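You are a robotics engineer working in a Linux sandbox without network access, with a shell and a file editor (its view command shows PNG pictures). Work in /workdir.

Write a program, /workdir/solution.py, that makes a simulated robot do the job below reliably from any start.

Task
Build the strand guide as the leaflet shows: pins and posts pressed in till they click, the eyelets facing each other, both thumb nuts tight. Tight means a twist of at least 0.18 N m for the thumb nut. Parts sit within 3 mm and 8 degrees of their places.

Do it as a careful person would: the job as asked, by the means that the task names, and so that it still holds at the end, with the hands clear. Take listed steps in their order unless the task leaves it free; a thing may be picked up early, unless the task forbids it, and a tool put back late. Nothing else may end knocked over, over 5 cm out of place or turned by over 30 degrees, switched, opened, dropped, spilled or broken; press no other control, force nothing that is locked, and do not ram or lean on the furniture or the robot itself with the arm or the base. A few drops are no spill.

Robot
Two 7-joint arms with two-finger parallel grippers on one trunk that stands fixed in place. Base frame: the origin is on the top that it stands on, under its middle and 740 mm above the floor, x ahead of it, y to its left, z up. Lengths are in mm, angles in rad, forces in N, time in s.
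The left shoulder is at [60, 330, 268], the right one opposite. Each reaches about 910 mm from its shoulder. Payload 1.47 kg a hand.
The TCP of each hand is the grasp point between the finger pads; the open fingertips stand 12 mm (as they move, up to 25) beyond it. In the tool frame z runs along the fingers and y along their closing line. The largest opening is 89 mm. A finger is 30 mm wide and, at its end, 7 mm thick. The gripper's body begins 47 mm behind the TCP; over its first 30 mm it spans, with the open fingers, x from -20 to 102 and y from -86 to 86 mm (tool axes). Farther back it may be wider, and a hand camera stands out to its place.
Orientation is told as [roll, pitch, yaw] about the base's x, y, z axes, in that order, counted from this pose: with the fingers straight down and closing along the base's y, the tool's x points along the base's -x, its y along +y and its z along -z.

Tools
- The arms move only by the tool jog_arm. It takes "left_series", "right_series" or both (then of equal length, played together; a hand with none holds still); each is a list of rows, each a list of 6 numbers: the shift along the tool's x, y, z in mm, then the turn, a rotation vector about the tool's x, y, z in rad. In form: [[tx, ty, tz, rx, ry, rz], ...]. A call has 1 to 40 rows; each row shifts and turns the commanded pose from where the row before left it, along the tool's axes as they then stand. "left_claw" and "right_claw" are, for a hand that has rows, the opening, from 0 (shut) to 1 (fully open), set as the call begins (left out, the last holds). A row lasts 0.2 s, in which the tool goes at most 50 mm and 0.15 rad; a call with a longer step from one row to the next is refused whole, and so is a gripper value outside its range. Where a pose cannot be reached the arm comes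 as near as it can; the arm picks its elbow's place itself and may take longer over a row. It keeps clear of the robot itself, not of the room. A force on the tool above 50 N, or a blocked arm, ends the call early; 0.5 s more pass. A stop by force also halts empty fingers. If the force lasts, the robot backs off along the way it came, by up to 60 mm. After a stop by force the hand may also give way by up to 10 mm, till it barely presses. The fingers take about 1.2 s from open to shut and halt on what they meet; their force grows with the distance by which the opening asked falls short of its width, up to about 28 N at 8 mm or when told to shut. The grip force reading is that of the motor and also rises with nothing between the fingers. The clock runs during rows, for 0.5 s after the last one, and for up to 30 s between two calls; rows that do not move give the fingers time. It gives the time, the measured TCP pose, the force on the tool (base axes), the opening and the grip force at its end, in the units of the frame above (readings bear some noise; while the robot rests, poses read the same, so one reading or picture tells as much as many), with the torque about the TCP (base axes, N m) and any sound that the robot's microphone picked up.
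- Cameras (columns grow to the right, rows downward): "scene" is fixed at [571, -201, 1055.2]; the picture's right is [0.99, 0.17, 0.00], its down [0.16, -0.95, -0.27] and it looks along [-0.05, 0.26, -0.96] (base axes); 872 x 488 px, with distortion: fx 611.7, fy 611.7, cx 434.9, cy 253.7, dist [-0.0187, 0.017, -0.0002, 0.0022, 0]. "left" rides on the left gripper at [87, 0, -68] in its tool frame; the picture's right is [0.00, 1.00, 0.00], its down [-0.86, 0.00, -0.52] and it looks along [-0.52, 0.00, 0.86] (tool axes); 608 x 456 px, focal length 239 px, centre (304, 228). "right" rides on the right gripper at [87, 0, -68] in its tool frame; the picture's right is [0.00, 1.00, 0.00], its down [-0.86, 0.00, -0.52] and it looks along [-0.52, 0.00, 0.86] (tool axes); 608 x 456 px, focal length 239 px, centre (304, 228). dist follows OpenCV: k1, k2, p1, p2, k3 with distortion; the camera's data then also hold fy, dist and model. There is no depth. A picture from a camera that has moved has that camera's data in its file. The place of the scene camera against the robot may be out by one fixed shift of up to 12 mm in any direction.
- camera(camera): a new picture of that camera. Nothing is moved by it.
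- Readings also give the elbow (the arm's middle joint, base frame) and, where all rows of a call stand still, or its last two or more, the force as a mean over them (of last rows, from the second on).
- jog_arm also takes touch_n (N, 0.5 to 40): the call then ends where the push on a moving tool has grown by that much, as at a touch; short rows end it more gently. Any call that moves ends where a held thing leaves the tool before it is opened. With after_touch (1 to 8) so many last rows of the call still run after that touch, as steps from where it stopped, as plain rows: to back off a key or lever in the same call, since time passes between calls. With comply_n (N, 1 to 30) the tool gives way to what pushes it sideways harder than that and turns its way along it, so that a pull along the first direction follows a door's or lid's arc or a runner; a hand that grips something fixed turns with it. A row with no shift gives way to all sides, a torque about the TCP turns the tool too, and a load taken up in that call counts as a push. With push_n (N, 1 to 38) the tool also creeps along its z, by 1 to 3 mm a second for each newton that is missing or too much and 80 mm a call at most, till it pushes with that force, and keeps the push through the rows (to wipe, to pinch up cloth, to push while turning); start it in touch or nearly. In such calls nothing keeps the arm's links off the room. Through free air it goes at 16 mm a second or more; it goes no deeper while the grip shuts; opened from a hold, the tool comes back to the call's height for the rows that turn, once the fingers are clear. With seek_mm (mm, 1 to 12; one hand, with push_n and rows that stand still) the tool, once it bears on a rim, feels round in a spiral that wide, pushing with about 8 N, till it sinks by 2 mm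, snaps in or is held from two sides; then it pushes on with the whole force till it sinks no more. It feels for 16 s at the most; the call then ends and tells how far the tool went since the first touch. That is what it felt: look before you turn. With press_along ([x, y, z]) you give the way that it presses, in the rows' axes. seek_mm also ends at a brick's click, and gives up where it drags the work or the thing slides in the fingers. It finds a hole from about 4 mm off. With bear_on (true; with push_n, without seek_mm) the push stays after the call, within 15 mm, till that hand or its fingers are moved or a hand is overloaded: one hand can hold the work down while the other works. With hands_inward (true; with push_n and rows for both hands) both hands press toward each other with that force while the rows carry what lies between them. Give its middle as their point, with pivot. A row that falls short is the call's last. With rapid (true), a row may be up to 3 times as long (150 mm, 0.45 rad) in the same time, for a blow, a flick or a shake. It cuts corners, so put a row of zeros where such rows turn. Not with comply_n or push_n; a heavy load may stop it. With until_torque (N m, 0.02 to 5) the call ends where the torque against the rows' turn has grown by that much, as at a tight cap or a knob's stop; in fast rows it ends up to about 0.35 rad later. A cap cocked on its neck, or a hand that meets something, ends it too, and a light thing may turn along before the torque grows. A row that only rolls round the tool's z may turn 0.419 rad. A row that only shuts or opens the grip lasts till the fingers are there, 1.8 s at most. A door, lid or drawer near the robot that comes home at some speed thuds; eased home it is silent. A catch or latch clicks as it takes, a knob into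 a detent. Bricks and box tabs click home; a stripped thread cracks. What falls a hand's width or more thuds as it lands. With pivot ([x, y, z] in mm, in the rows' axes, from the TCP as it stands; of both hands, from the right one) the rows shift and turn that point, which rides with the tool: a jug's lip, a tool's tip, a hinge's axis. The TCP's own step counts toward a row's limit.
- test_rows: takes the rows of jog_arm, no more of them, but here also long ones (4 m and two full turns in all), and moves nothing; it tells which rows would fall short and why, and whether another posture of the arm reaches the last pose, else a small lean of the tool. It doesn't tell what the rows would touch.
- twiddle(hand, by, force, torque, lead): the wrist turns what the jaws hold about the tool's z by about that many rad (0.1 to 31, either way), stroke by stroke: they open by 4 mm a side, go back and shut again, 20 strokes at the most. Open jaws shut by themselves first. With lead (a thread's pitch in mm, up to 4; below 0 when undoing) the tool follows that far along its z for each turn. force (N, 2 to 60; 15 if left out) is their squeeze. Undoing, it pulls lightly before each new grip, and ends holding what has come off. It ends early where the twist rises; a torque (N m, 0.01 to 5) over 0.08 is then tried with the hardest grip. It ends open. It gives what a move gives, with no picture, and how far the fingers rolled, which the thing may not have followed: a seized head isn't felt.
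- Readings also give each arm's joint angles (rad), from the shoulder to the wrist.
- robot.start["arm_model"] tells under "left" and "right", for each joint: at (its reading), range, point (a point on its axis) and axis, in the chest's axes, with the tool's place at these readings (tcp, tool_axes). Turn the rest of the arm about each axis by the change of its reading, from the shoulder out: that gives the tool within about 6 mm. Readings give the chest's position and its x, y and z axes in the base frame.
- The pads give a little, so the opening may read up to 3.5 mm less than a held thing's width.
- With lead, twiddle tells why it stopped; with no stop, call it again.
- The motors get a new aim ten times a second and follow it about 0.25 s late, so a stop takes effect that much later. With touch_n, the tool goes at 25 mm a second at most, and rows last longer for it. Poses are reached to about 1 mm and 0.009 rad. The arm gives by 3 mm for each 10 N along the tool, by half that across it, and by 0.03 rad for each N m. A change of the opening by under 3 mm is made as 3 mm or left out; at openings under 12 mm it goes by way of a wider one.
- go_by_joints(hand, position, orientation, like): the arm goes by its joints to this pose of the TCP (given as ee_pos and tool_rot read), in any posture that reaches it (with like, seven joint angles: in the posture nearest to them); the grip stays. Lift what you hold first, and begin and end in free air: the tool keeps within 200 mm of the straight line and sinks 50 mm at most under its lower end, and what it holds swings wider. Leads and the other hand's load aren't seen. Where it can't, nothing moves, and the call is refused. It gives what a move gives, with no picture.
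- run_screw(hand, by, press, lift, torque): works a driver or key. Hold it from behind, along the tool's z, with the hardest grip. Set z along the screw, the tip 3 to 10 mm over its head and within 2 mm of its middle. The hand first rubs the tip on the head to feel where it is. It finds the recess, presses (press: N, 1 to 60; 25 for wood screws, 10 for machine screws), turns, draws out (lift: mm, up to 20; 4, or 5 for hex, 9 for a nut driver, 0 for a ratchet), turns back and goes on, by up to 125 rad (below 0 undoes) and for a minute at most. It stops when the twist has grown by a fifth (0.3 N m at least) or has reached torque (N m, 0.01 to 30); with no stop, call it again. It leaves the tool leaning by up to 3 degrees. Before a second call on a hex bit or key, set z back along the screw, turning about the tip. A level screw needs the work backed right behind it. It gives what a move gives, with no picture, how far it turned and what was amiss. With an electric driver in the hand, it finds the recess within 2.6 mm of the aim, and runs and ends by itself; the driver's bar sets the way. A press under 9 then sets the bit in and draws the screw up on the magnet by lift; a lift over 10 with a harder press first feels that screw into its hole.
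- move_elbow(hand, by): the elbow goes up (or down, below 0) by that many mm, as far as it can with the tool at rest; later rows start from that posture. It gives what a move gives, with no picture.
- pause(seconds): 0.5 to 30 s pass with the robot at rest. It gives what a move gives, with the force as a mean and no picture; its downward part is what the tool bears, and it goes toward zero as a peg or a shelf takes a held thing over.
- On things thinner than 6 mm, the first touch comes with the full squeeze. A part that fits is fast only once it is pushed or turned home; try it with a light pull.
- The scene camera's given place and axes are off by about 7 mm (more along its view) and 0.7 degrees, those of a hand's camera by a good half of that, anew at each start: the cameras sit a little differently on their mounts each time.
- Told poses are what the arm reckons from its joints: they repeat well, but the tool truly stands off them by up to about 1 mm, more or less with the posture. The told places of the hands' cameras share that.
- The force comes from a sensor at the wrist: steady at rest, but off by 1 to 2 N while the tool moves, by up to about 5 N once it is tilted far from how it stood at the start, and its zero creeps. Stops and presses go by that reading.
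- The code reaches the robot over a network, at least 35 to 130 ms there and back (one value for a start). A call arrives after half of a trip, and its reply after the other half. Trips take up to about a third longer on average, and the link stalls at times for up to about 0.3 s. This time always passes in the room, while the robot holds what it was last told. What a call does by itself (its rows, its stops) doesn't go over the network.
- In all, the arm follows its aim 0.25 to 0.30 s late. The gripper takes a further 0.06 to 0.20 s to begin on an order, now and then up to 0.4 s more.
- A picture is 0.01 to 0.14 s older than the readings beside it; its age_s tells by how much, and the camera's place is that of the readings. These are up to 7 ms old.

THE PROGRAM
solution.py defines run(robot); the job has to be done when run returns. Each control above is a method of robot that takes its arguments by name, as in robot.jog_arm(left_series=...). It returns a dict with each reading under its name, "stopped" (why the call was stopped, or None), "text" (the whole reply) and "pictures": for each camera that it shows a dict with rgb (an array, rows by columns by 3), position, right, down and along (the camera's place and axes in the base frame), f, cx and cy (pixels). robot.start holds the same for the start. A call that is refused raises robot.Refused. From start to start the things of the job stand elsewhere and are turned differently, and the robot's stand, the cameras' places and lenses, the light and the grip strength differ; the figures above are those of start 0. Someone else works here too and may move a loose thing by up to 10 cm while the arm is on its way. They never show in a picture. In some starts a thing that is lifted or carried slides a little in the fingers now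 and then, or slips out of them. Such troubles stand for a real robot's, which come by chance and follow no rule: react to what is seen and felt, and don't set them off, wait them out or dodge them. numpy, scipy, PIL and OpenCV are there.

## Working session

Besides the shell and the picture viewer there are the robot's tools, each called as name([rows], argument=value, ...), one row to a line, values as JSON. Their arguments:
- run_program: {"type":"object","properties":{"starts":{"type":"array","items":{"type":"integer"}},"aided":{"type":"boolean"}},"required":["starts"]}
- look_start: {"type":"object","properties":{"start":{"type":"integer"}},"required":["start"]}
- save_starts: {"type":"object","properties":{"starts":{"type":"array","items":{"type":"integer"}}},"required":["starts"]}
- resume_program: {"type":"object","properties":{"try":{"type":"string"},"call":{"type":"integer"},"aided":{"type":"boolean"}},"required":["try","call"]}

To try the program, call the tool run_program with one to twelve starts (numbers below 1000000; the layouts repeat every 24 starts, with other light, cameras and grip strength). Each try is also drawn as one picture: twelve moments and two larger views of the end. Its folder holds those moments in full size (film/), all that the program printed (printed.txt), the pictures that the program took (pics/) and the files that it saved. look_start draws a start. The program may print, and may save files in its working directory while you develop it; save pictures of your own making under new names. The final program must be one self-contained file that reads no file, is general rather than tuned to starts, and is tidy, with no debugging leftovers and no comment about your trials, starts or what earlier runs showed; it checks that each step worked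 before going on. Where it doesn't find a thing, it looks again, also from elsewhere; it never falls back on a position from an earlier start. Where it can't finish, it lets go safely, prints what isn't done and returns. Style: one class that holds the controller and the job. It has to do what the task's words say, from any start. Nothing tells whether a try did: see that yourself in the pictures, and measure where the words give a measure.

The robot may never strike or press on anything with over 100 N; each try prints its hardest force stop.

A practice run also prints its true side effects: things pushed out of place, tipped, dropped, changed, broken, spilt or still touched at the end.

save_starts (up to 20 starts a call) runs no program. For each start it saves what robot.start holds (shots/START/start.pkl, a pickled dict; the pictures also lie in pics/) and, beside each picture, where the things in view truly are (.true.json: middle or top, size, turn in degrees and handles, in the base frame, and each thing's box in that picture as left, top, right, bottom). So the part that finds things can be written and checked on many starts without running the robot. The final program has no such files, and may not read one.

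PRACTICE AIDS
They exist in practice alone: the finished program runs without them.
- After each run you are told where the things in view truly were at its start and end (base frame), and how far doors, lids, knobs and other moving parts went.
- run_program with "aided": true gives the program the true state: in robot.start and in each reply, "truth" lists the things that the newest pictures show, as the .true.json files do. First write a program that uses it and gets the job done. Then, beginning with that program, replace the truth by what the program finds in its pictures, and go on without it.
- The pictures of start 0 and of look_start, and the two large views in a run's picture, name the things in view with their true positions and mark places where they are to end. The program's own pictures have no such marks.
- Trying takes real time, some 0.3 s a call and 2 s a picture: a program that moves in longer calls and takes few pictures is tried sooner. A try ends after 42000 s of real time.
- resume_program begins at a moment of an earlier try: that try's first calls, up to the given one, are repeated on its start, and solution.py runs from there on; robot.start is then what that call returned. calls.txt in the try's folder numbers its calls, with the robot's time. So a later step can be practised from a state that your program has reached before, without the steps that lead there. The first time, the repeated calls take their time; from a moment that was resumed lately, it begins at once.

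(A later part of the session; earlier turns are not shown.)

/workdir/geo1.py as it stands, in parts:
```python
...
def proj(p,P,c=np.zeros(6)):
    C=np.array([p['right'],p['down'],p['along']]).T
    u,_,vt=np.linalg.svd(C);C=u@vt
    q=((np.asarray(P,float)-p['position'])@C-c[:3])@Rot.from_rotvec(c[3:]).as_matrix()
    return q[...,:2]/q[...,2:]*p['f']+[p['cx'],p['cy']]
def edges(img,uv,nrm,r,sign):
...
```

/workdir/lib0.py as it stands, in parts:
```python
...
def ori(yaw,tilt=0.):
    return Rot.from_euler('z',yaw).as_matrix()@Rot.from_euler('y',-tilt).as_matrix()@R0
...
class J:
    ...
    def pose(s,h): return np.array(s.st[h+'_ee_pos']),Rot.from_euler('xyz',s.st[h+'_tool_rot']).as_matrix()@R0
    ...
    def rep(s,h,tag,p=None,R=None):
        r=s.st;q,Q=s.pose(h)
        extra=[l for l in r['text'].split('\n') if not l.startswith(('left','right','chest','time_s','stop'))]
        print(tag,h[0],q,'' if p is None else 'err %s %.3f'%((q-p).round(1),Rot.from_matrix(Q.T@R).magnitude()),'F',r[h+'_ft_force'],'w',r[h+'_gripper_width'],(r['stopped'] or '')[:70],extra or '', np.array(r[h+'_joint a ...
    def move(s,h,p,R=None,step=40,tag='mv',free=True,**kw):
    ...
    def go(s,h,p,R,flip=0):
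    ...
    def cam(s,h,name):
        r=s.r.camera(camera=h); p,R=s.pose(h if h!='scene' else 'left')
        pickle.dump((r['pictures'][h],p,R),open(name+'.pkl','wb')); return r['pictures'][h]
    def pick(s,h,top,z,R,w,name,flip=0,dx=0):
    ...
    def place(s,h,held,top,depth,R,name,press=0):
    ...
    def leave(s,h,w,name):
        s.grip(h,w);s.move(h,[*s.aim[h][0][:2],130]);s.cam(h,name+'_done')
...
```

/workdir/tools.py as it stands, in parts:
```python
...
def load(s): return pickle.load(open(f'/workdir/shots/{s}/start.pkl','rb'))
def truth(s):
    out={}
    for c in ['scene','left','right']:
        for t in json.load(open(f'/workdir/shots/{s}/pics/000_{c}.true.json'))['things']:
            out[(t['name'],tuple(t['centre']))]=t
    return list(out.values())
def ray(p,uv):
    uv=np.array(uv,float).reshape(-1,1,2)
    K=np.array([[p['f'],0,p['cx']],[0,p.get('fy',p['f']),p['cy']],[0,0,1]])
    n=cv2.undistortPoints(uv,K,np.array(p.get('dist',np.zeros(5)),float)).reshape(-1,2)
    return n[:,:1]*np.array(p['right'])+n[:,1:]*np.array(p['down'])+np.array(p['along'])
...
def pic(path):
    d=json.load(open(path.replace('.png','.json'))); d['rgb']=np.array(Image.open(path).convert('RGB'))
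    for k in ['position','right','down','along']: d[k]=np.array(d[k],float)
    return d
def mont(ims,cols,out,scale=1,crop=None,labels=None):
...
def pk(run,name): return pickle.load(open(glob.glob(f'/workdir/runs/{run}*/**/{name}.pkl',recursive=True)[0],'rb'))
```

View /workdir/tmp/a.png

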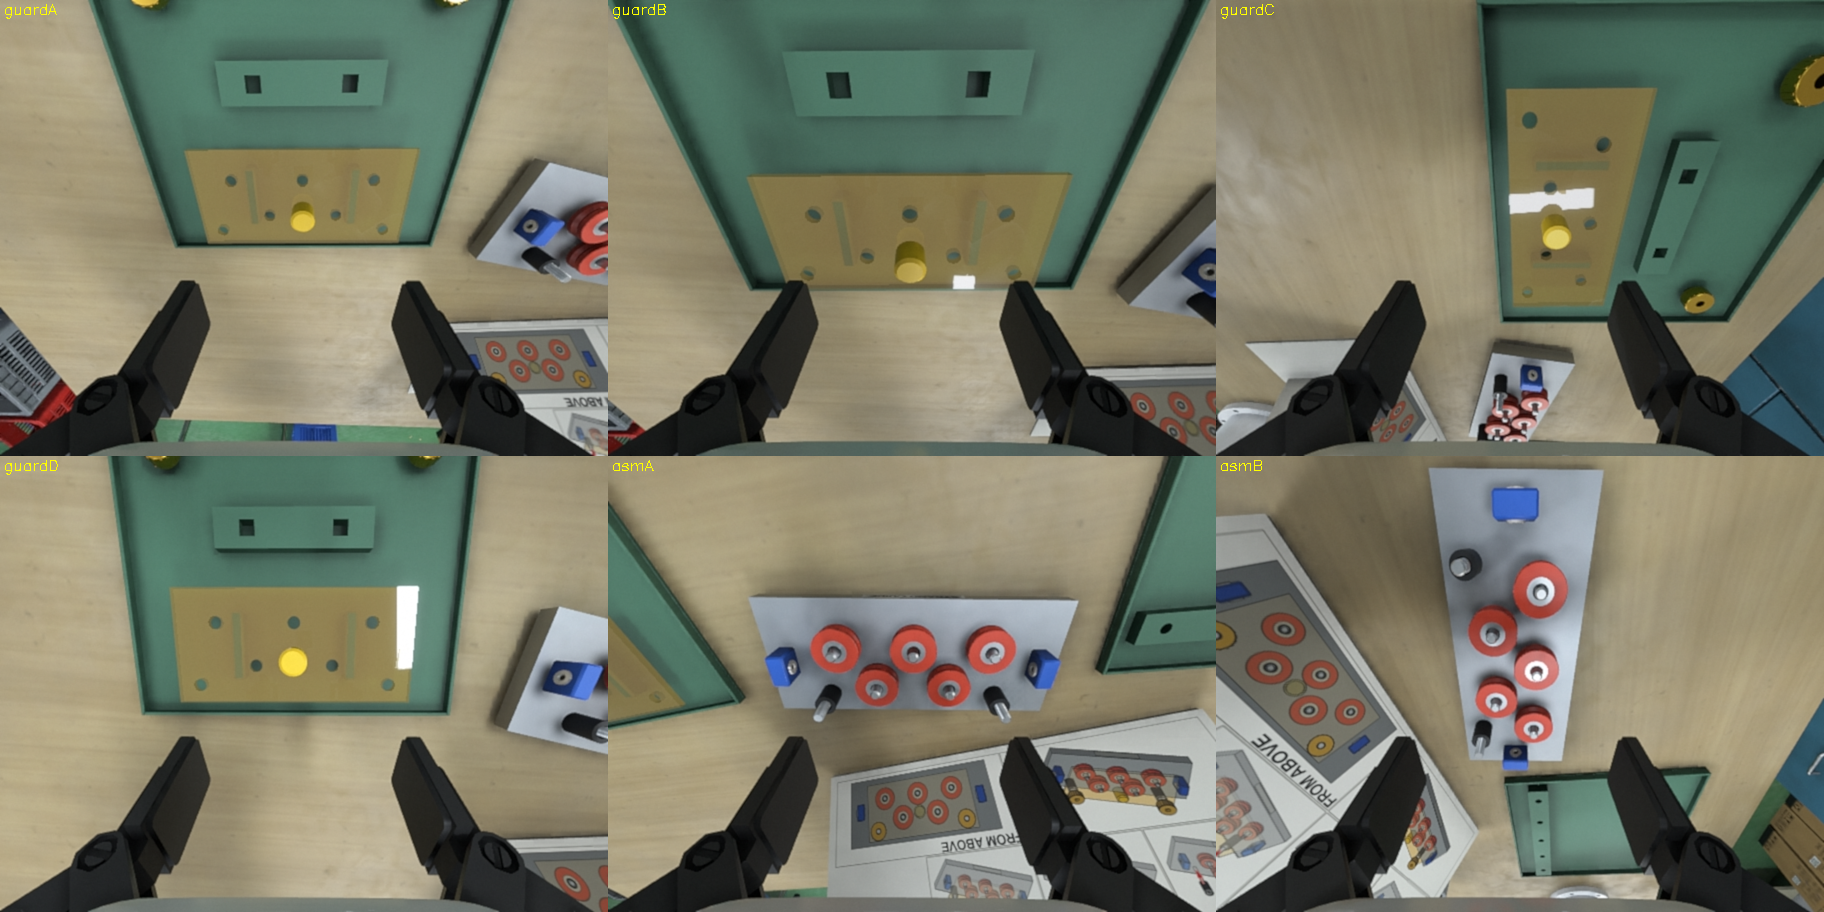

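View /workdir/start0/pics/000_scene.png

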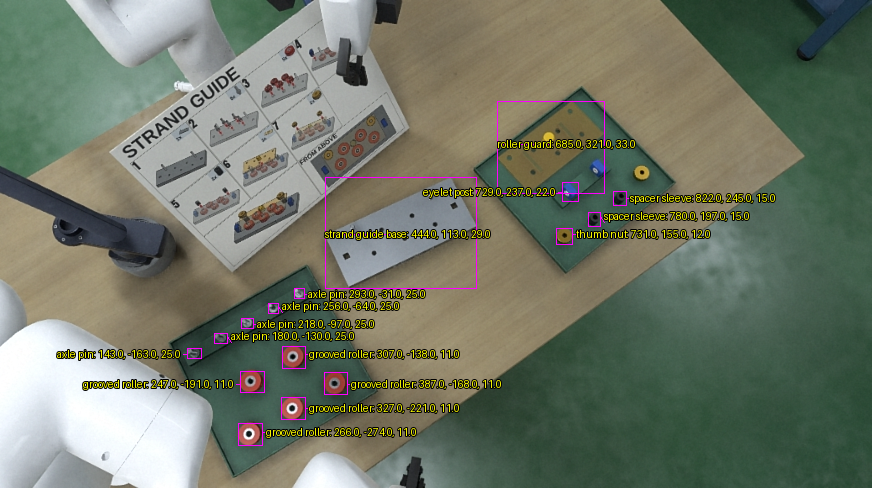

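```bash
cd /workdir; cat > tmp/v.py <<'E'
import sys; sys.path.insert(0,'/workdir')
from tools import *
np.set_printoptions(suppress=True,precision=1,linewidth=150)
for t in truth(0): print({k:v for k,v in t.items() if k!='box'})
print(json.load(open('shots/0/pics/000_scene.true.json')).keys())
a=pic('runs/004_start0/pics/003_scene.png'); b=load(24)['pictures']['scene']
def tri(L):
    A=np.zeros((3,3));B=np.zeros(3)
    for p,uv in L:
        r=ray(p,uv)[0];r/=np.linalg.norm(r);M=np.eye(3)-np.outer(r,r);A+=M;B+=M@np.array(p['position'])
    return np.linalg.solve(A,B)
print(a['position'],b['position'])
for u,v in [((110,150),(533,62)),((337,0),(662,131)),((232,271),(475,166)),((409,128),(571,261))]: print(tri([(a,u),(b,v)]))
m=load(0)['arm_model']['left']
print(m)
E
python tmp/v.py
```

```text
{'name': 'strand guide base', 'centre': [444.0, 113.0, 29.0], 'size': [250.0, 104.0, 58.0], 'yaw': 36.0, 'tilt': 0, 'foot_top_z': [0.0, 58.0]}
{'name': 'grooved roller', 'centre': [266.0, -274.0, 11.0], 'size': [36.0, 36.0, 14.0], 'yaw': 41.0, 'tilt': 0, 'foot_top_z': [4.0, 18.0]}
{'name': 'grooved roller', 'centre': [327.0, -221.0, 11.0], 'size': [36.0, 36.0, 14.0], 'yaw': 41.0, 'tilt': 0, 'foot_top_z': [4.0, 18.0]}
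{'name': 'grooved roller', 'centre': [387.0, -168.0, 11.0], 'size': [36.0, 36.0, 14.0], 'yaw': 41.0, 'tilt': 0, 'foot_top_z': [4.0, 18.0]}
{'name': 'grooved roller', 'centre': [247.0, -191.0, 11.0], 'size': [36.0, 36.0, 14.0], 'yaw': 41.0, 'tilt': 0, 'foot_top_z': [4.0, 18.0]}
{'name': 'grooved roller', 'centre': [307.0, -138.0, 11.0], 'size': [36.0, 36.0, 14.0], 'yaw': 41.0, 'tilt': 0, 'foot_top_z': [4.0, 18.0]}
{'name': 'spacer sleeve', 'centre': [780.0, 197.0, 15.0], 'size': [18.0, 18.0, 22.0], 'yaw': 49.0, 'tilt': 0, 'foot_top_z': [4.0, 26.0]}
{'name': 'spacer sleeve', 'centre': [822.0, 245.0, 15.0], 'size': [18.0, 18.0, 22.0], 'yaw': 49.0, 'tilt': 0, 'foot_top_z': [4.0, 26.0]}
{'name': 'roller guard', 'centre': [685.0, 321.0, 33.0], 'size': [184.0, 88.0, 25.0], 'yaw': 49.0, 'tilt': 0, 'foot_top_z': [20.0, 45.0]}
{'name': 'axle pin', 'centre': [143.0, -163.0, 25.0], 'size': [16.0, 16.0, 40.0], 'yaw': 41.0, 'tilt': 0, 'foot_top_z': [5.0, 45.0]}
{'name': 'axle pin', 'centre': [180.0, -130.0, 25.0], 'size': [16.0, 16.0, 40.0], 'yaw': 41.0, 'tilt': 0, 'foot_top_z': [5.0, 45.0]}
{'name': 'axle pin', 'centre': [218.0, -97.0, 25.0], 'size': [16.0, 16.0, 40.0], 'yaw': 41.0, 'tilt': 0, 'foot_top_z': [5.0, 45.0]}
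{'name': 'axle pin', 'centre': [256.0, -64.0, 25.0], 'size': [16.0, 16.0, 40.0], 'yaw': 41.0, 'tilt': 0, 'foot_top_z': [5.0, 45.0]}
{'name': 'axle pin', 'centre': [293.0, -31.0, 25.0], 'size': [16.0, 16.0, 40.0], 'yaw': 41.0, 'tilt': 0, 'foot_top_z': [5.0, 45.0]}
{'name': 'eyelet post', 'centre': [729.0, 237.0, 22.0], 'size': [14.0, 26.0, 34.0], 'yaw': 49.0, 'tilt': 0, 'foot_top_z': [5.0, 39.0]}
{'name': 'thumb nut', 'centre': [731.0, 155.0, 12.0], 'size': [27.0, 27.0, 16.0], 'yaw': 49.0, 'tilt': 0, 'foot_top_z': [4.0, 20.0]}
dict_keys(['time_s', 'things'])
[ 571.  -201.  1055.2] [1189.6  421.2  648.7]
[ 64.5  85.7 292.3]
[312.3 399.9 277.7]
[179.8  -3.2  47.6]
[428.3 319.1  35.1]
{'at': [0.72431, -0.55275, -0.37559, 2.17939, -0.1946, 1.4844, -2.72498], 'range': [[-3.05433, 3.05433], [-2.02458, 2.05949], [-3.05433, 3.05433], [-0.05236, 3.15905], [-3.05433, 3.05433], [-1.65806, 3.10669], [-3.05433, 3.05433]], 'point': [[60.0, 330.0, 0.0], [60.0, 330.0, 0.0], [-55.2, 431.9, 249.4], [-11.3, 418.8, 275.0], [312.6, 291.5, 321.4], [312.6, 291.5, 321.4], [382.1, 260.7, 224.4]], 'axis': [[0.0, 0.0, -1.0], [0.6627, 0.7489, 0.0], [0.3932, -0.3479, -0.8511], [0.3827, 0.9036, -0.1926], [-0.9107, 0.404, 0.0858], [0.4055, 0.9141, 0.0], [-0.0005, 0.0002, 1.0]], 'slides': [False, False, False, False, False, False, False], 'tcp': [382.2, 260.6, 74.6], 'tool_axes': [[-1.0, 0.001, -0.0005], [0.001, 1.0, -0.0002], [0.0005, -0.0002, -1.0]]}
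```

```bash
cd /workdir; cat > tmp/v.py <<'E'
import sys; sys.path.insert(0,'/workdir')
from geo1 import *
np.set_printoptions(suppress=True,precision=2,linewidth=150)
V=[pk('011','guard'+k)[0] for k in 'ABCD']
H=np.array([(60,-16.5),(0,-16.5),(-60,-16.5),(30,16.5),(-30,16.5),(75,32),(-75,32)])
# cam6, x,y,yaw,z, r, cy, L,W, ky, kr, kz, sx, sy
x=np.array([0,0,0,0,0,0,689.5,317,np.radians(49),23,5,6,92,44,10,10,45,75,32.])
def model(x):
    r,cy,L,W,ky,kr,kz,sx,sy=x[10:]
    a=np.linspace(0,2*np.pi,16,endpoint=False);e=np.c_[np.cos(a),np.sin(a)]
    P=[];N=[];K=[]
    H[5]=sx,sy;H[6]=-sx,sy
    for c in H: P+=list(c+r*e);N+=list(e);K+=[0]*16
    for n in np.array([(1,0),(0,1),(-1,0),(0,-1.)]):
        for t in np.linspace(-.9,.9,15): P.append((n+n[::-1]*t)*[L,W]+[0,cy]);N.append(n);K.append(1)
    P+=list([0,ky]+kr*e);N+=list(e);K+=[2]*16
    K=np.array(K);R=Rot.from_euler('z',x[8]).as_matrix()
    P=np.c_[P,np.where(K==2,kz,x[9])]@R.T+[x[6],x[7],0];N=np.c_[N,np.zeros(len(N))]@R.T
    return P,N,K
for r in (7,5,3,2,2):
    obs=[];P,N,K=model(x)
    for k,p in enumerate(V):
      c=x[:6]
      uv=proj(p,P,c);T=np.cross([0,0,1],N);t=proj(p,P+T*.1,c)-uv;n=t[:,::-1]*[1,-1];n/=np.linalg.norm(n,axis=1)[:,None]
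      n*=np.sign(((proj(p,P+N*.1,c)-uv)*n).sum(1))[:,None]
      g=p['rgb'].astype(float);f=g[...,0]
      q,s=edges(f,uv,n,r,1);q2,s2=edges(f,uv,n,r,-1)
      q[K>0]=q2[K>0];s[K>0]=s2[K>0]
      obs.append((q,n,s>8))
    def res(x):
      P,_,_=model(x)
      return np.concatenate([(((proj(p,P,x[:6])-o[0])*o[1]).sum(1))[o[2]] for k,(p,o) in enumerate(zip(V,obs))]+[x[:6]/[3,3,3,.01,.01,.01]*.3])
    s=least_squares(res,x,loss='soft_l1',f_scale=.3);x=s.x;print(np.median(abs(s.fun)).round(3),x.round(3))
I=[]
P,N,K=model(x)
for p in V:
    uv=proj(p,P,x[:6]);a=(uv.mean(0)-[170,110]).astype(int).clip(0)
    im=cv2.resize(p['rgb'][a[1]:a[1]+220,a[0]:a[0]+340],None,fx=2.6,fy=2.6,interpolation=cv2.INTER_CUBIC)
    for q in (uv-a+.5)*2.6-.5: cv2.circle(im,tuple(np.round(q).astype(int)),1,(255,0,0),-1)
    I.append(im)
mont(I,2,'tmp/a.png')
E
python tmp/v.py
```

```text
0.613 [  2.25  -1.54  -0.32   0.01  -0.     0.   687.84 317.28   0.85  24.24   4.41   3.29  93.39  44.39  13.55   7.8   43.19  75.07  32.13]
0.244 [  4.07  -2.12   0.67   0.    -0.01   0.02 686.54 318.02   0.84  25.54   4.58   1.97  92.23  44.02  12.14  10.01  43.62  75.05  32.03]
0.172 [  4.04  -2.01   0.79   0.    -0.01   0.02 686.54 318.06   0.84  25.65   4.76   1.99  92.14  44.02  12.09  10.03  43.52  75.03  31.98]
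0.166 [  3.99  -2.01   0.8    0.    -0.01   0.01 686.55 318.08   0.84  25.64   4.76   1.99  92.14  44.02  12.03  10.07  43.55  75.03  31.97]
0.164 [  3.99  -2.01   0.8    0.    -0.01   0.01 686.55 318.08   0.84  25.64   4.76   1.99  92.14  44.02  12.03  10.07  43.55  75.03  31.97]
```

View /workdir/tmp/a.png

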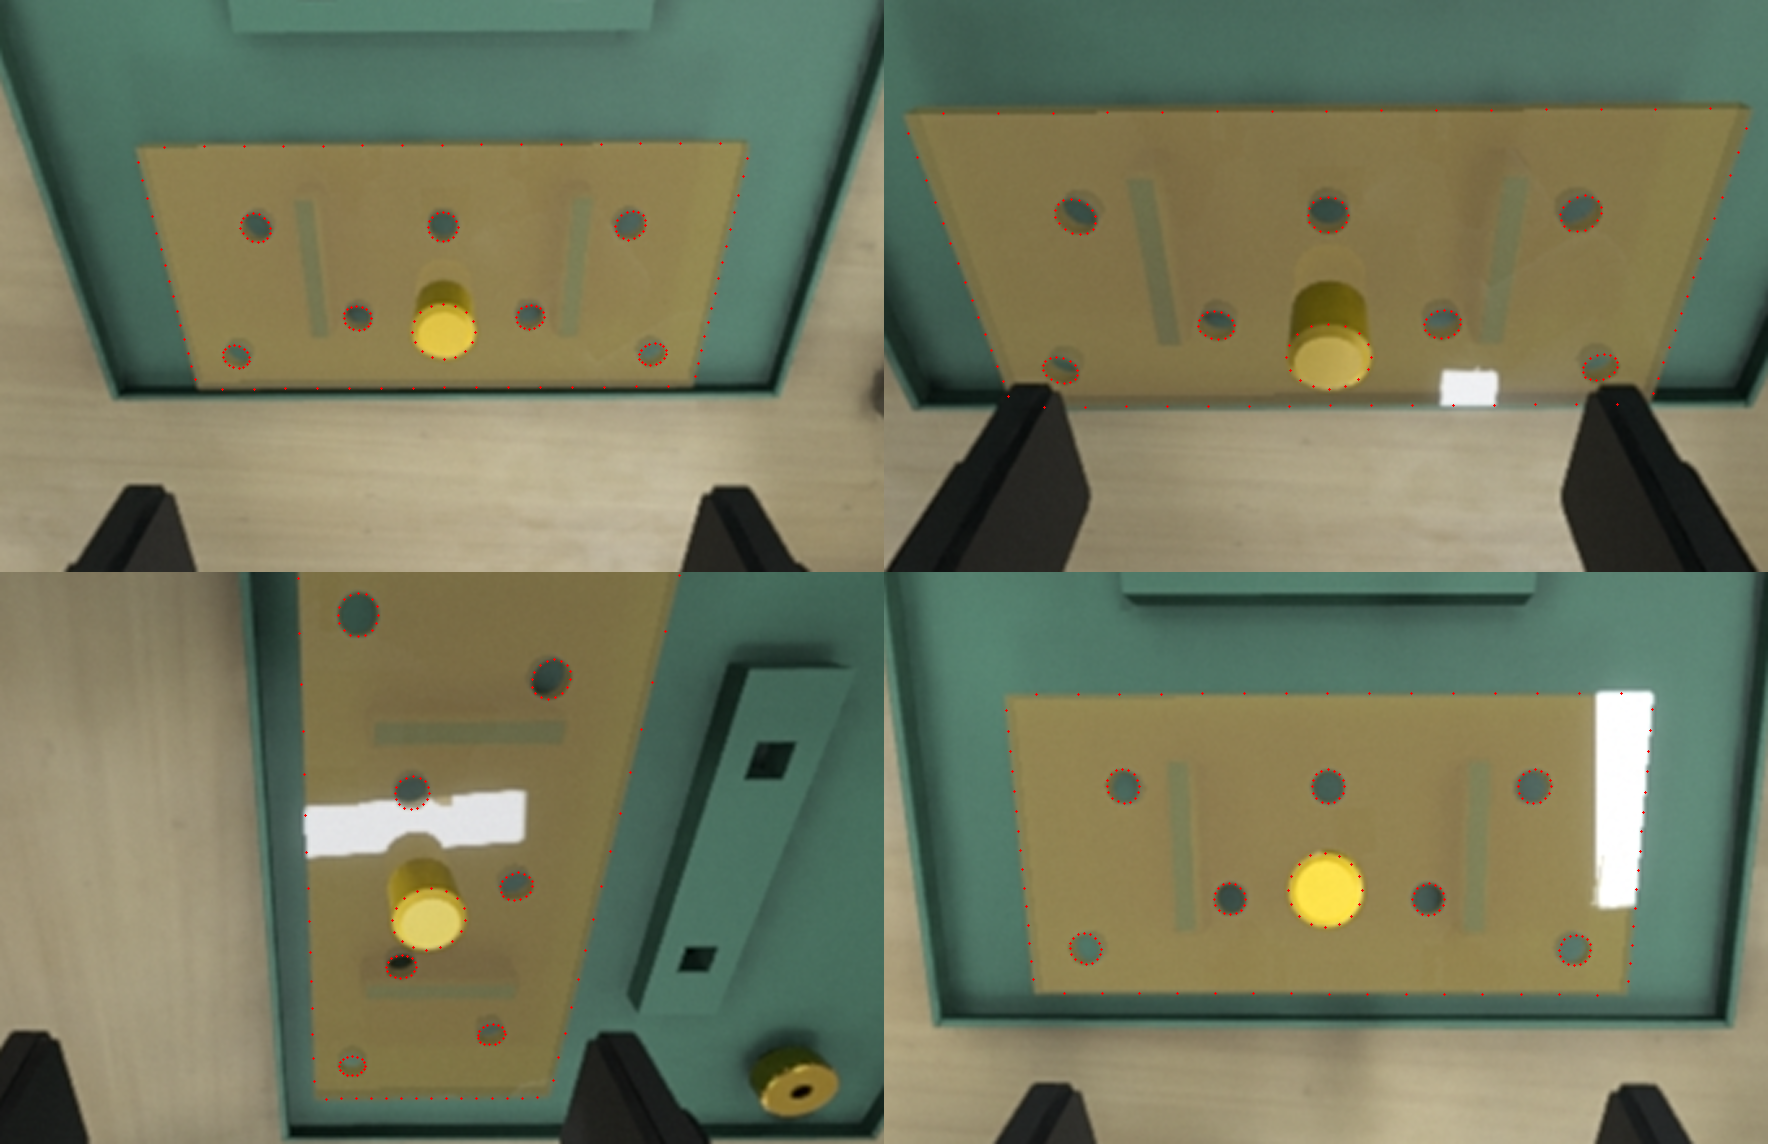

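```bash
cd /workdir; cat > tmp/v.py <<'E'
import sys; sys.path.insert(0,'/workdir')
from geo1 import *
np.set_printoptions(suppress=True,precision=4,linewidth=150)
V=[pk('011','asm'+k)[0] for k in 'ABC']
x=np.array([4,-2,.8,0,-.01,.01,444,112,.636,17.6])
def model(x):
    P=[];N=[]
    for n in np.array([(1,0),(0,1),(-1,0),(0,-1.)]):
        for t in np.linspace(-.9,.9,25): P.append((n+n[::-1]*t)*[125,52]);N.append(n)
    R=Rot.from_euler('z',x[8]).as_matrix()
    P=np.c_[P,np.zeros(len(P))]@R.T+[x[6],x[7],x[9]];N=np.c_[N,np.zeros(len(N))]@R.T
    return P,N
for r in (7,5,3,2,2):
    obs=[];P,N=model(x)
    for k,p in enumerate(V):
      c=x[:6]
      uv=proj(p,P,c);T=np.cross([0,0,1],N);t=proj(p,P+T*.1,c)-uv;n=t[:,::-1]*[1,-1];n/=np.linalg.norm(n,axis=1)[:,None]
      n*=np.sign(((proj(p,P+N*.1,c)-uv)*n).sum(1))[:,None]
      g=p['rgb'].astype(float);f=g[...,2]
      q,s=edges(f,uv,n,r,-1)
      obs.append((q,n,s>8))
    def res(x):
      P,_=model(x)
      return np.concatenate([(((proj(p,P,x[:6])-o[0])*o[1]).sum(1))[o[2]] for k,(p,o) in enumerate(zip(V,obs))]+[x[:6]/[3,3,3,.01,.01,.01]*.3])
    s=least_squares(res,x,loss='cauchy',f_scale=.3);x=s.x;print(np.median(abs(s.fun)).round(3),x)
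I=[]
P,N=model(x)
for p in V:
    uv=proj(p,P,x[:6])
    im=cv2.resize(p['rgb'],None,fx=1.5,fy=1.5,interpolation=cv2.INTER_CUBIC)
    for q in (uv+.5)*1.5-.5: cv2.circle(im,tuple(np.round(q).astype(int)),1,(255,0,0),-1)
    I.append(im)
mont(I,2,'tmp/a.png')
E
python tmp/v.py; grep -n "guide base\|guard" runs/011_start0/*.txt | tail
```

```text
0.142 [  1.9978  -0.1974  -0.6468   0.0058  -0.002   -0.0012 442.631  113.2027   0.6266  20.6291]
0.137 [  1.9128  -0.326   -0.4651   0.0061  -0.0015  -0.0018 442.6599 113.254    0.6275  20.2876]
0.137 [  1.9144  -0.3072  -0.4913   0.0061  -0.0015  -0.0017 442.6612 113.2532   0.6275  20.3256]
0.14 [  1.9448  -0.2556  -0.563    0.0061  -0.0017  -0.0016 442.6628 113.2554   0.6273  20.4263]
0.141 [  1.9433  -0.2502  -0.5711   0.0061  -0.0017  -0.0016 442.6638 113.2558   0.6273  20.436 ]
```

```bash
cd /workdir; cat > e.py <<'E'
def base(x,y,z): return Rot.from_euler('z',.6273).as_matrix()@[x,y,0]+[442.7,113.3,z]
def run(robot):
    j=J(robot);h='left'
    gy=d(48.6);G=np.array([686.3,319.3,0])+Rot.from_euler('z',gy).as_matrix()@[0,12,45]
    held=j.pick(h,G,53,ori(gy+np.pi/2),40,'guard')
    j.cam(h,'guard_up')
    j.place(h,held,base(0,12,64.6),20,ori(.6273+np.pi/2),'guard',8);j.leave(h,40,'guard')
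    R=ori(d(170))
    held=j.pick(h,[731,155,19.6],31,R,44,'nut')
    R=ori(.6273+np.pi/2)
    top=base(-75,32,57.6+16);p=top-R@held
    j.go(h,[*p[:2],130],R);j.move(h,p+UP*10);j.cam(h,'nut_hov')
    j.move(h,p-UP*8,step=2,touch_n=3,tag='touch',free=False);print(j.pose(h)[0]-p);j.cam(h,'nut_touch')
    for k in range(4):
        j.st=robot.twiddle(hand=h,by=20,force=15,torque=.25,lead=1.25);j.rep(h,'tw');print(j.st['text']);j.cam(h,'nut_tw%d'%k)
E
cat lib0.py e.py > solution.py
```

```text
(no output)
```

resume_program(try="runs/011_start0", call=484)

```text
start 0: the program ran to its end; ended at 814 s after 46 calls; force stops 1, the hardest at 50 N; side effects: none; picture: runs/012_start0/film.png
truly, at the start (base frame, mm): strand guide base middle [444.0, 113.0, 29.0], turned 36.0 degrees; grooved roller middle [266.0, -274.0, 11.0], turned 41.0 degrees; grooved roller middle [327.0, -221.0, 11.0], turned 41.0 degrees; grooved roller middle [387.0, -168.0, 11.0], turned 41.0 degrees; grooved roller middle [247.0, -191.0, 11.0], turned 41.0 degrees; grooved roller middle [307.0, -138.0, 11.0], turned 41.0 degrees; spacer sleeve middle [780.0, 197.0, 15.0], turned 49.0 degrees; spacer sleeve middle [822.0, 245.0, 15.0], turned 49.0 degrees; roller guard middle [685.0, 321.0, 33.0], turned 49.0 degrees; axle pin middle [143.0, -163.0, 25.0], turned 41.0 degrees; axle pin middle [180.0, -130.0, 25.0], turned 41.0 degrees; axle pin middle [218.0, -97.0, 25.0], turned 41.0 degrees; axle pin middle [256.0, -64.0, 25.0], turned 41.0 degrees; axle pin middle [293.0, -31.0, 25.0], turned 41.0 degrees; eyelet post middle [729.0, 237.0, 22.0], turned 49.0 degrees; thumb nut middle [731.0, 155.0, 12.0], turned 49.0 degrees
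truly, at the end (base frame, mm): strand guide base middle [442.0, 114.0, 29.0], turned 36.0 degrees; grooved roller middle [452.0, 100.0, 31.0], turned 18.0 degrees; grooved roller middle [408.0, 110.0, 31.0], turned -54.0 degrees; grooved roller middle [457.0, 145.0, 31.0], turned -53.0 degrees; grooved roller middle [403.0, 65.0, 31.0], turned 17.0 degrees; grooved roller middle [500.0, 136.0, 32.0], turned -54.0 degrees; spacer sleeve middle [362.0, 97.0, 29.0], turned 3.0 degrees; spacer sleeve middle [484.0, 184.0, 29.0], turned 3.0 degrees; roller guard middle [440.0, 116.0, 52.0], turned 36.0 degrees; axle pin middle [403.0, 66.0, 28.0], turned -14.0 degrees; axle pin middle [452.0, 101.0, 28.0], turned -14.0 degrees; axle pin middle [500.0, 136.0, 29.0], turned -54.0 degrees; axle pin middle [408.0, 110.0, 28.0], turned -54.0 degrees; axle pin middle [457.0, 145.0, 28.0], turned -53.0 degrees; eyelet post middle [356.0, 52.0, 25.0], turned 36.0 degrees; thumb nut middle [363.0, 96.0, 53.0], turned -5.0 degrees
.0]
chest axes: [[1.0, 0.0, 0.0], [0.0, 1.0, 0.0], [0.0, 0.0, 1.0]]
hardest press of base, trunk or arm so far: 37 N
stops so far: 1, the hardest at 50 N
fingers rolled: 15.533
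strokes: 6
tw l [362.8  95.7  71.2]  F [-0.7, 0.2, 1.0] w 39.2 the twist at the wrist rose to the torque asked for ['hardest press of base, trunk or arm so far: 37 N', 'fingers rolled: 4.136', 'strokes: 5'] 
time_s: 800.3
left_ee_pos: [362.8, 95.7, 71.2]
left_tool_rot: [0.005, -0.003, 2.786]
left_ft_force: [-0.7, 0.2, 1.0]
left_mean force: [-0.52, 0.06, 1.05]
left_torque: [-0.03, -0.09, -0.01]
left_gripper_width: 39.2
left_finger_force: 0.0
left_joint angles: [0.347, 0.003, 0.309, 2.552, 0.009, 0.588, 0.293]
left_elbow: [103.0, 297.8, 561.1]
right_ee_pos: [500.8, -448.9, 299.8]
right_tool_rot: [0.002, 0.002, 1.751]
right_ft_force: [-0.5, -0.4, -0.7]
right_mean force: [-0.59, -0.45, -0.73]
right_torque: [0.06, -0.1, 0.01]
right_gripper_width: 44.4
right_finger_force: 0.1
right_joint angles: [-0.253, -0.075, -0.009, 1.918, -0.003, 1.3, 1.131]
right_elbow: [89.1, -338.2, 563.9]
chest position: [-0.0, 0.2, 268.0]
chest axes: [[1.0, 0.0, 0.0], [0.0, 1.0, 0.0], [0.0, 0.0, 1.0]]
hardest press of base, trunk or arm so far: 37 N
stops so far: 1, the hardest at 50 N
fingers rolled: 4.136
strokes: 5
stopped: the twist at the wrist rose to the torque asked for
tw l [362.9  95.6  70.9]  F [-0.4, -0.1, 0.5] w 39.6 the twist at the wrist rose to the torque asked for ['hardest press of base, trunk or arm so far: 37 N', 'fingers rolled: 0.279', 'strokes: 2'] 
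time_s: 814.1
left_ee_pos: [362.9, 95.6, 70.9]
left_tool_rot: [0.004, 0.0, 2.407]
left_ft_force: [-0.4, -0.1, 0.5]
left_mean force: [-0.18, -0.02, 0.77]
left_torque: [0.0, -0.03, -0.01]
left_gripper_width: 39.6
left_finger_force: 0.0
left_joint angles: [0.347, 0.003, 0.311, 2.553, 0.003, 0.585, -0.082]
left_elbow: [103.0, 297.8, 561.1]
right_ee_pos: [500.8, -448.9, 299.8]
right_tool_rot: [0.002, 0.002, 1.751]
right_ft_force: [-0.6, -0.4, -0.7]
right_mean force: [-0.62, -0.39, -0.74]
right_torque: [0.05, -0.11, 0.01]
right_gripper_width: 44.4
right_finger_force: 0.1
right_joint angles: [-0.253, -0.075, -0.009, 1.918, -0.003, 1.3, 1.131]
right_elbow: [89.1, -338.2, 563.9]
chest position: [-0.0, 0.2, 268.0]
chest axes: [[1.0, 0.0, 0.0], [0.0, 1.0, 0.0], [0.0, 0.0, 1.0]]
hardest press of base, trunk or arm so far: 37 N
stops so far: 1, the hardest at 50 N
fingers rolled: 0.279
strokes: 2
stopped: the twist at the wrist rose to the torque asked for
```

```bash
cd /workdir; grep -v "^left_\|^right_\|^chest\|^time_s\|^hardest\|^stops" runs/012_start0/printed.txt | sed "s/'hardest press of base, trunk or arm so far: 37 N'//" | cut -c1-220; cat > tmp/v.py <<'E'
import sys; sys.path.insert(0,'/workdir')
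from tools import *
N=['guard_got','guard_up','guard_hov','guard_done','nut_pre','nut_got','nut_hov','nut_touch','nut_tw3']
mont([pk('012',n)[0]['rgb'] for n in N],3,'tmp/a.png',labels=N)
E
python tmp/v.py; tail -12 runs/012_start0/calls.txt
```

```text
mv l [444.5 112.9 160. ] err [-0.1  0.  -0.1] 0.000 F [-0.4, 0.0, 0.4] w 88.8  [] 
go l [677.1 326.9 130. ] err [-0.2 -0.3  0. ] 0.003 F [0.1, 0.4, 0.7] w 88.8  [] [-0.02  0.59  0.03  1.51 -0.02  1.05 -0.7 ]
grip l [677.  326.8 130. ]  F [0.1, 0.5, 0.8] w 40.0  [] 
mv l [677.3 327.2  79.9] err [ 0.  -0.  -0.1] 0.003 F [-0.2, 0.6, 0.8] w 40.0  [] 
mv l [677.3 327.3  52.4] err [ 0.   0.1 -0.6] 0.003 F [0.6, -0.3, 0.8] w 40.0  [] 
grip l [677.3 327.3  52.4]  F [0.0, 0.0, 1.4] w 20.0  [] 
mv l [676.8 327.1 130. ] err [-0.5 -0.1  0. ] 0.004 F [0.2, 0.1, -0.1] w 20.0  [] 
go l [435.8 122.9 130.3] err [ 0.2 -0.2  0.3] 0.002 F [0.4, 0.1, -0.2] w 20.0  [] [ 0.45  0.01  0.05  2.34  0.    0.8  -0.44]
mv l [436.3 123.3 103.9] err [ 0.7  0.2 -0.1] 0.002 F [0.1, 0.2, 0.1] w 20.0  [] 
fine l [435.1 123.2 100.2] err [0.1 0.4 0.2] 0.002 F [0.3, 0.7, -0.1] w 20.0  [] 
fine l [435.4 123.1  96. ] err [-0.1  0.4  0. ] 0.002 F [0.1, 0.0, -0.4] w 20.0  [] 
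miss [  0.23  -0.02 -24.  ]
touch l [435.4 123.1  72.4] err [-0.1  0.4  2.4] 0.002 F [-0.4, 0.5, 1.3] w 20.0 stopped in row 14 (left hand): the force on the tool changed by as muc [] 
left 0.40015764001094567
press l [435.5 123.   72.3] err [ 0.3 -0.3  2.9] 0.003 F [-2.2, 1.7, 7.6] w 20.0  [] 
press l [435.6 123.   72.2] err [ 1.4 -1.1  5.8] 0.001 F [-2.0, 0.8, 10.3] w 20.0  [] 
guard left 0.20015764001094283
unload l [434.2 123.8  72.1] err [ 0.9 -0.7  1. ] 0.003 F [2.0, -1.7, 2.6] w 20.0  [] 
unload l [434.3 123.7  72. ] err [ 0.1  0.  -0.3] 0.000 F [0.9, -0.7, 1.2] w 20.0  [] 
grip l [434.3 123.7  72. ]  F [0.1, -0.3, 0.8] w 40.0  [] 
mv l [434.5 123.4 130.1] err [ 0.2 -0.3  0.1] 0.000 F [0.2, 0.1, 0.5] w 40.0  [] 
mv l [434.5 123.4 130.1] err [ 0.2 -0.3  0.1] 0.000 F [-0.1, 0.4, 0.4] w 40.0  [] 
go l [731.  155.2 129.3] err [ 0.   0.2 -0.7] 0.004 F [-0.2, 0.2, 0.7] w 40.0  [] [ 0.26  0.94 -0.01  0.92  0.01  1.29  0.07]
grip l [731.  155.  129.8]  F [-0.2, 0.4, 1.0] w 44.0  [] 
mv l [731.  155.6  54.3] err [ 0.   0.6 -0.3] 0.004 F [0.2, -0.5, 0.6] w 44.0  [] 
mv l [730.9 155.   30.5] err [-0.1  0.  -0.5] 0.004 F [0.1, 0.5, 0.8] w 44.0  ['the left upper arm leant on something, up to 11 N', ] 
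grip l [730.7 155.   30.3]  F [0.3, 0.5, 1.5] w 26.4  ['the left upper arm leant on something, up to 10 N', ] 
mv l [731.  155.1 130.2] err [0.  0.1 0.2] 0.004 F [0.3, -0.1, 0.1] w 26.4  ['the left upper arm leant on something, up to 12 N', ] 
go l [362.5  95.4 130.5] err [-0.5 -0.   0.5] 0.006 F [-0.3, 0.1, 0.5] w 26.4  [] [ 0.58 -0.14  0.08  2.5   0.01  0.78 -0.29]
mv l [362.6  95.2  94.2] err [-0.4 -0.2 -0.1] 0.006 F [-0.3, -0.2, 0.6] w 26.4  [] 
touch l [362.8  95.5  78.7] err [-0.2  0.1  2.4] 0.006 F [0.0, -0.2, 0.9] w 26.4 stopped in row 10 (left hand): the force on the tool changed by as muc [] 
[-0.21  0.06 -5.6 ]
tw l [362.8  95.9  75.1]  F [-0.3, 0.2, 1.0] w 39.2  [, 'fingers rolled: 18.151', 'strokes: 7'] 
fingers rolled: 18.151
strokes: 7
tw l [362.3  95.6  72.7]  F [-0.2, 0.2, 0.9] w 39.2  [, 'fingers rolled: 15.533', 'strokes: 6'] 
fingers rolled: 15.533
strokes: 6
tw l [362.8  95.7  71.2]  F [-0.7, 0.2, 1.0] w 39.2 the twist at the wrist rose to the torque asked for [, 'fingers rolled: 4.136', 'strokes: 5'] 
fingers rolled: 4.136
strokes: 5
stopped: the twist at the wrist rose to the torque asked for
tw l [362.9  95.6  70.9]  F [-0.4, -0.1, 0.5] w 39.6 the twist at the wrist rose to the torque asked for [, 'fingers rolled: 0.279', 'strokes: 2'] 
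fingers rolled: 0.279
strokes: 2
stopped: the twist at the wrist rose to the torque asked for
519 627.5 s jog_arm
520 627.6 s camera
521 630.2 s jog_arm
522 630.3 s camera
523 694.4 s twiddle
524 694.5 s camera
525 756.7 s twiddle
526 756.8 s camera
527 800.3 s twiddle
528 800.3 s camera
529 814.1 s twiddle
530 814.2 s camera
```

View /workdir/tmp/a.png

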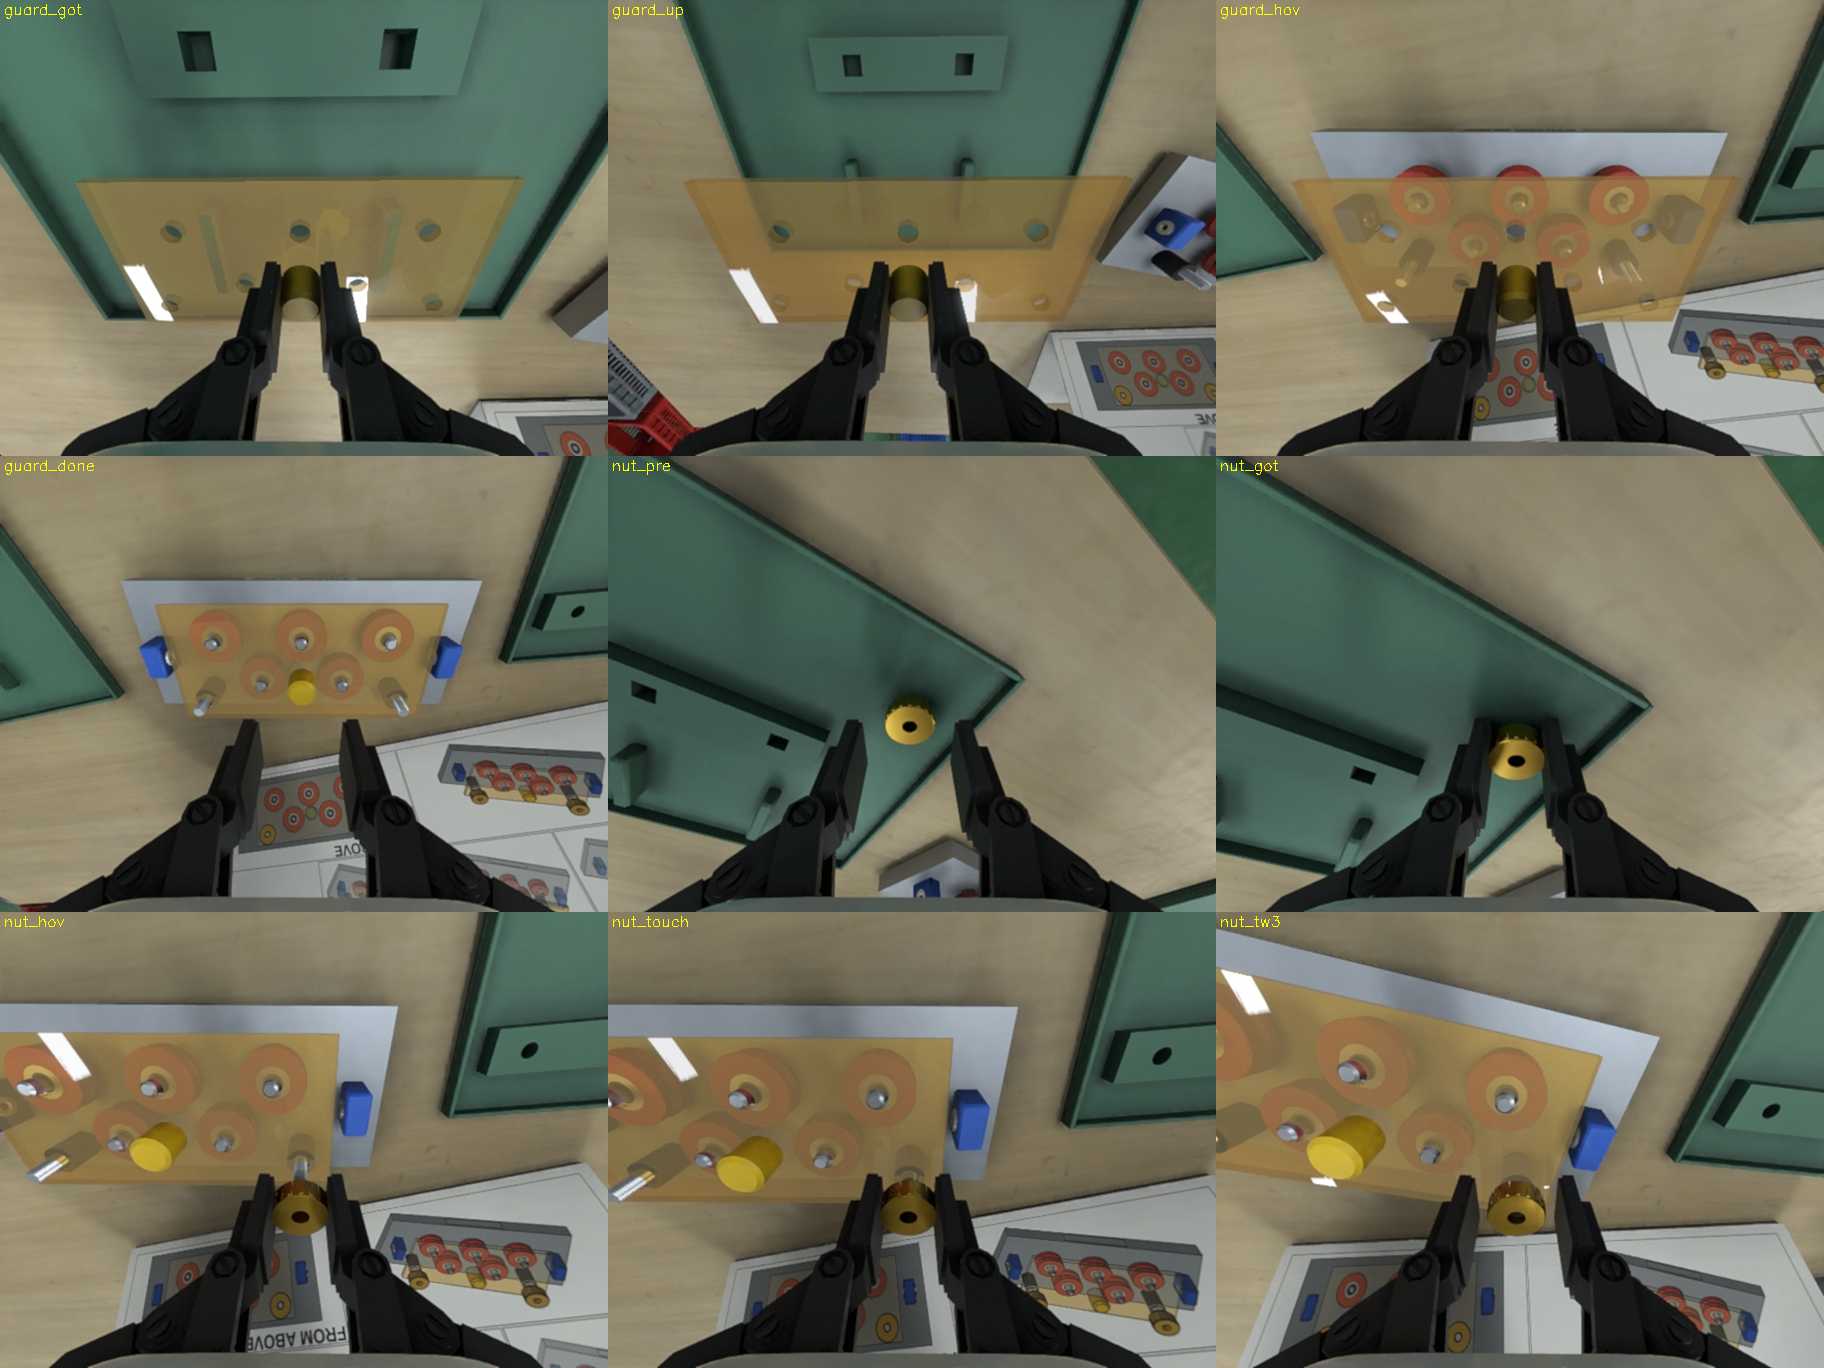

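```bash
cd /workdir; cat > tmp/v.py <<'E'
import sys; sys.path.insert(0,'/workdir')
from tools import *
from scipy.spatial.transform import Rotation as Rot
def projd(p,P):
    q=(np.array(P,float)-p['position'])@np.array([p['right'],p['down'],p['along']]).T
    K=np.array([[p['f'],0,p['cx']],[0,p.get('fy',p['f']),p['cy']],[0,0,1]])
    return cv2.projectPoints(q.reshape(-1,3),np.zeros(3),np.zeros(3),K,np.array(p.get('dist',np.zeros(5)),float))[0].reshape(-1,2)
I=[]
for s in range(24):
    p=load(s)['pictures']['scene'];T=truth(s)
    im=p['rgb'].copy()
    b=[t for t in T if 'base' in t['name']]
    def cen(n): 
        L=[t for t in T if n in t['name']]
        return (np.mean([t['centre'][:2] for t in L],0).round().astype(int).tolist(),L[0]['yaw'],len(L)) if L else None
    print(s,cen('base'),'pin',cen('pin'),'guard',cen('guard'),'nut',[t['centre'][:2] for t in T if 'nut' in t['name']])
    for x in range(0,901,100):
        for y in range(-400,701,100):
            u=projd(p,[x,y,285])[0]
            if abs(u).max()<2000: cv2.circle(im,tuple(u.astype(int)),4 if (x,y)!=(200,300) else 8,(255,0,0) if x!=200 else (0,0,255),-1)
    I.append(im)
mont(I,4,'tmp/a.png',scale=.55,labels=[str(i) for i in range(24)])
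E
python tmp/v.py
```

```text
0 ([444, 113], 36.0, 1) pin ([218, -97], 41.0, 5) guard ([685, 321], 49.0, 1) nut [[731.0, 155.0]]
1 ([427, 151], 43.0, 1) pin ([228, -85], 39.0, 5) guard ([668, 325], 53.0, 1) nut [[726.0, 164.0]]
2 ([455, 130], 57.0, 1) pin ([208, -94], 38.0, 5) guard ([683, 324], 40.0, 1) nut [[703.0, 154.0]]
3 ([451, 139], 30.0, 1) pin ([246, -106], 44.0, 5) guard ([687, 318], 55.0, 1) nut [[749.0, 158.0]]
4 ([348, 120], 53.0, 1) pin ([154, -106], 40.0, 5) guard ([635, 314], 37.0, 1) nut [[645.0, 143.0]]
5 ([432, 139], 43.0, 1) pin ([232, -89], 36.0, 5) guard ([679, 327], 49.0, 1) nut [[724.0, 161.0]]
6 ([343, 117], 51.0, 1) pin ([146, -110], 46.0, 5) guard ([614, 296], 54.0, 1) nut [[673.0, 135.0]]
7 ([430, 141], 46.0, 1) pin ([234, -85], 31.0, 5) guard ([695, 305], 40.0, 1) nut [[714.0, 134.0]]
8 ([433, -115], 72.0, 1) pin ([423, -426], 89.0, 5) guard ([448, 193], 103.0, 1) nut [[609.0, 133.0]]
9 ([416, 125], 48.0, 1) pin ([205, -99], 48.0, 5) guard ([675, 336], 48.0, 1) nut [[717.0, 169.0]]
10 ([359, 108], 42.0, 1) pin ([161, -90], 41.0, 5) guard ([596, 321], 48.0, 1) nut [[639.0, 154.0]]
11 ([443, 132], 52.0, 1) pin ([221, -96], 43.0, 5) guard ([686, 328], 43.0, 1) nut [[713.0, 158.0]]
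12 ([432, 155], 49.0, 1) pin ([224, -91], 38.0, 5) guard ([688, 344], 46.0, 1) nut [[723.0, 176.0]]
13 ([446, 162], 45.0, 1) pin ([247, -111], 33.0, 5) guard ([682, 331], 54.0, 1) nut [[742.0, 170.0]]
14 ([422, 122], 45.0, 1) pin ([247, -105], 33.0, 5) guard ([689, 337], 39.0, 1) nut [[708.0, 164.0]]
15 ([429, 94], 97.0, 1) pin ([455, -220], 85.0, 5) guard ([478, 392], 99.0, 1) nut [[634.0, 320.0]]
16 ([456, 134], 36.0, 1) pin ([243, -115], 34.0, 5) guard ([708, 342], 34.0, 1) nut [[710.0, 170.0]]
17 ([435, 125], 49.0, 1) pin ([226, -95], 36.0, 5) guard ([676, 323], 58.0, 1) nut [[746.0, 166.0]]
18 ([376, 150], 44.0, 1) pin ([142, -89], 47.0, 5) guard ([625, 327], 41.0, 1) nut [[647.0, 157.0]]
19 ([433, 105], 87.0, 1) pin ([441, -194], 80.0, 5) guard ([446, 399], 97.0, 1) nut [[599.0, 322.0]]
20 ([444, 119], 54.0, 1) pin ([218, -89], 37.0, 5) guard ([700, 329], 38.0, 1) nut [[712.0, 158.0]]
21 ([366, 107], 62.0, 1) pin ([143, -97], 48.0, 5) guard ([625, 311], 37.0, 1) nut [[635.0, 139.0]]
22 ([413, 137], 49.0, 1) pin ([227, -103], 40.0, 5) guard ([689, 330], 52.0, 1) nut [[742.0, 167.0]]
23 ([445, 119], 39.0, 1) pin ([221, -114], 49.0, 5) guard ([654, 337], 60.0, 1) nut [[729.0, 182.0]]
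```

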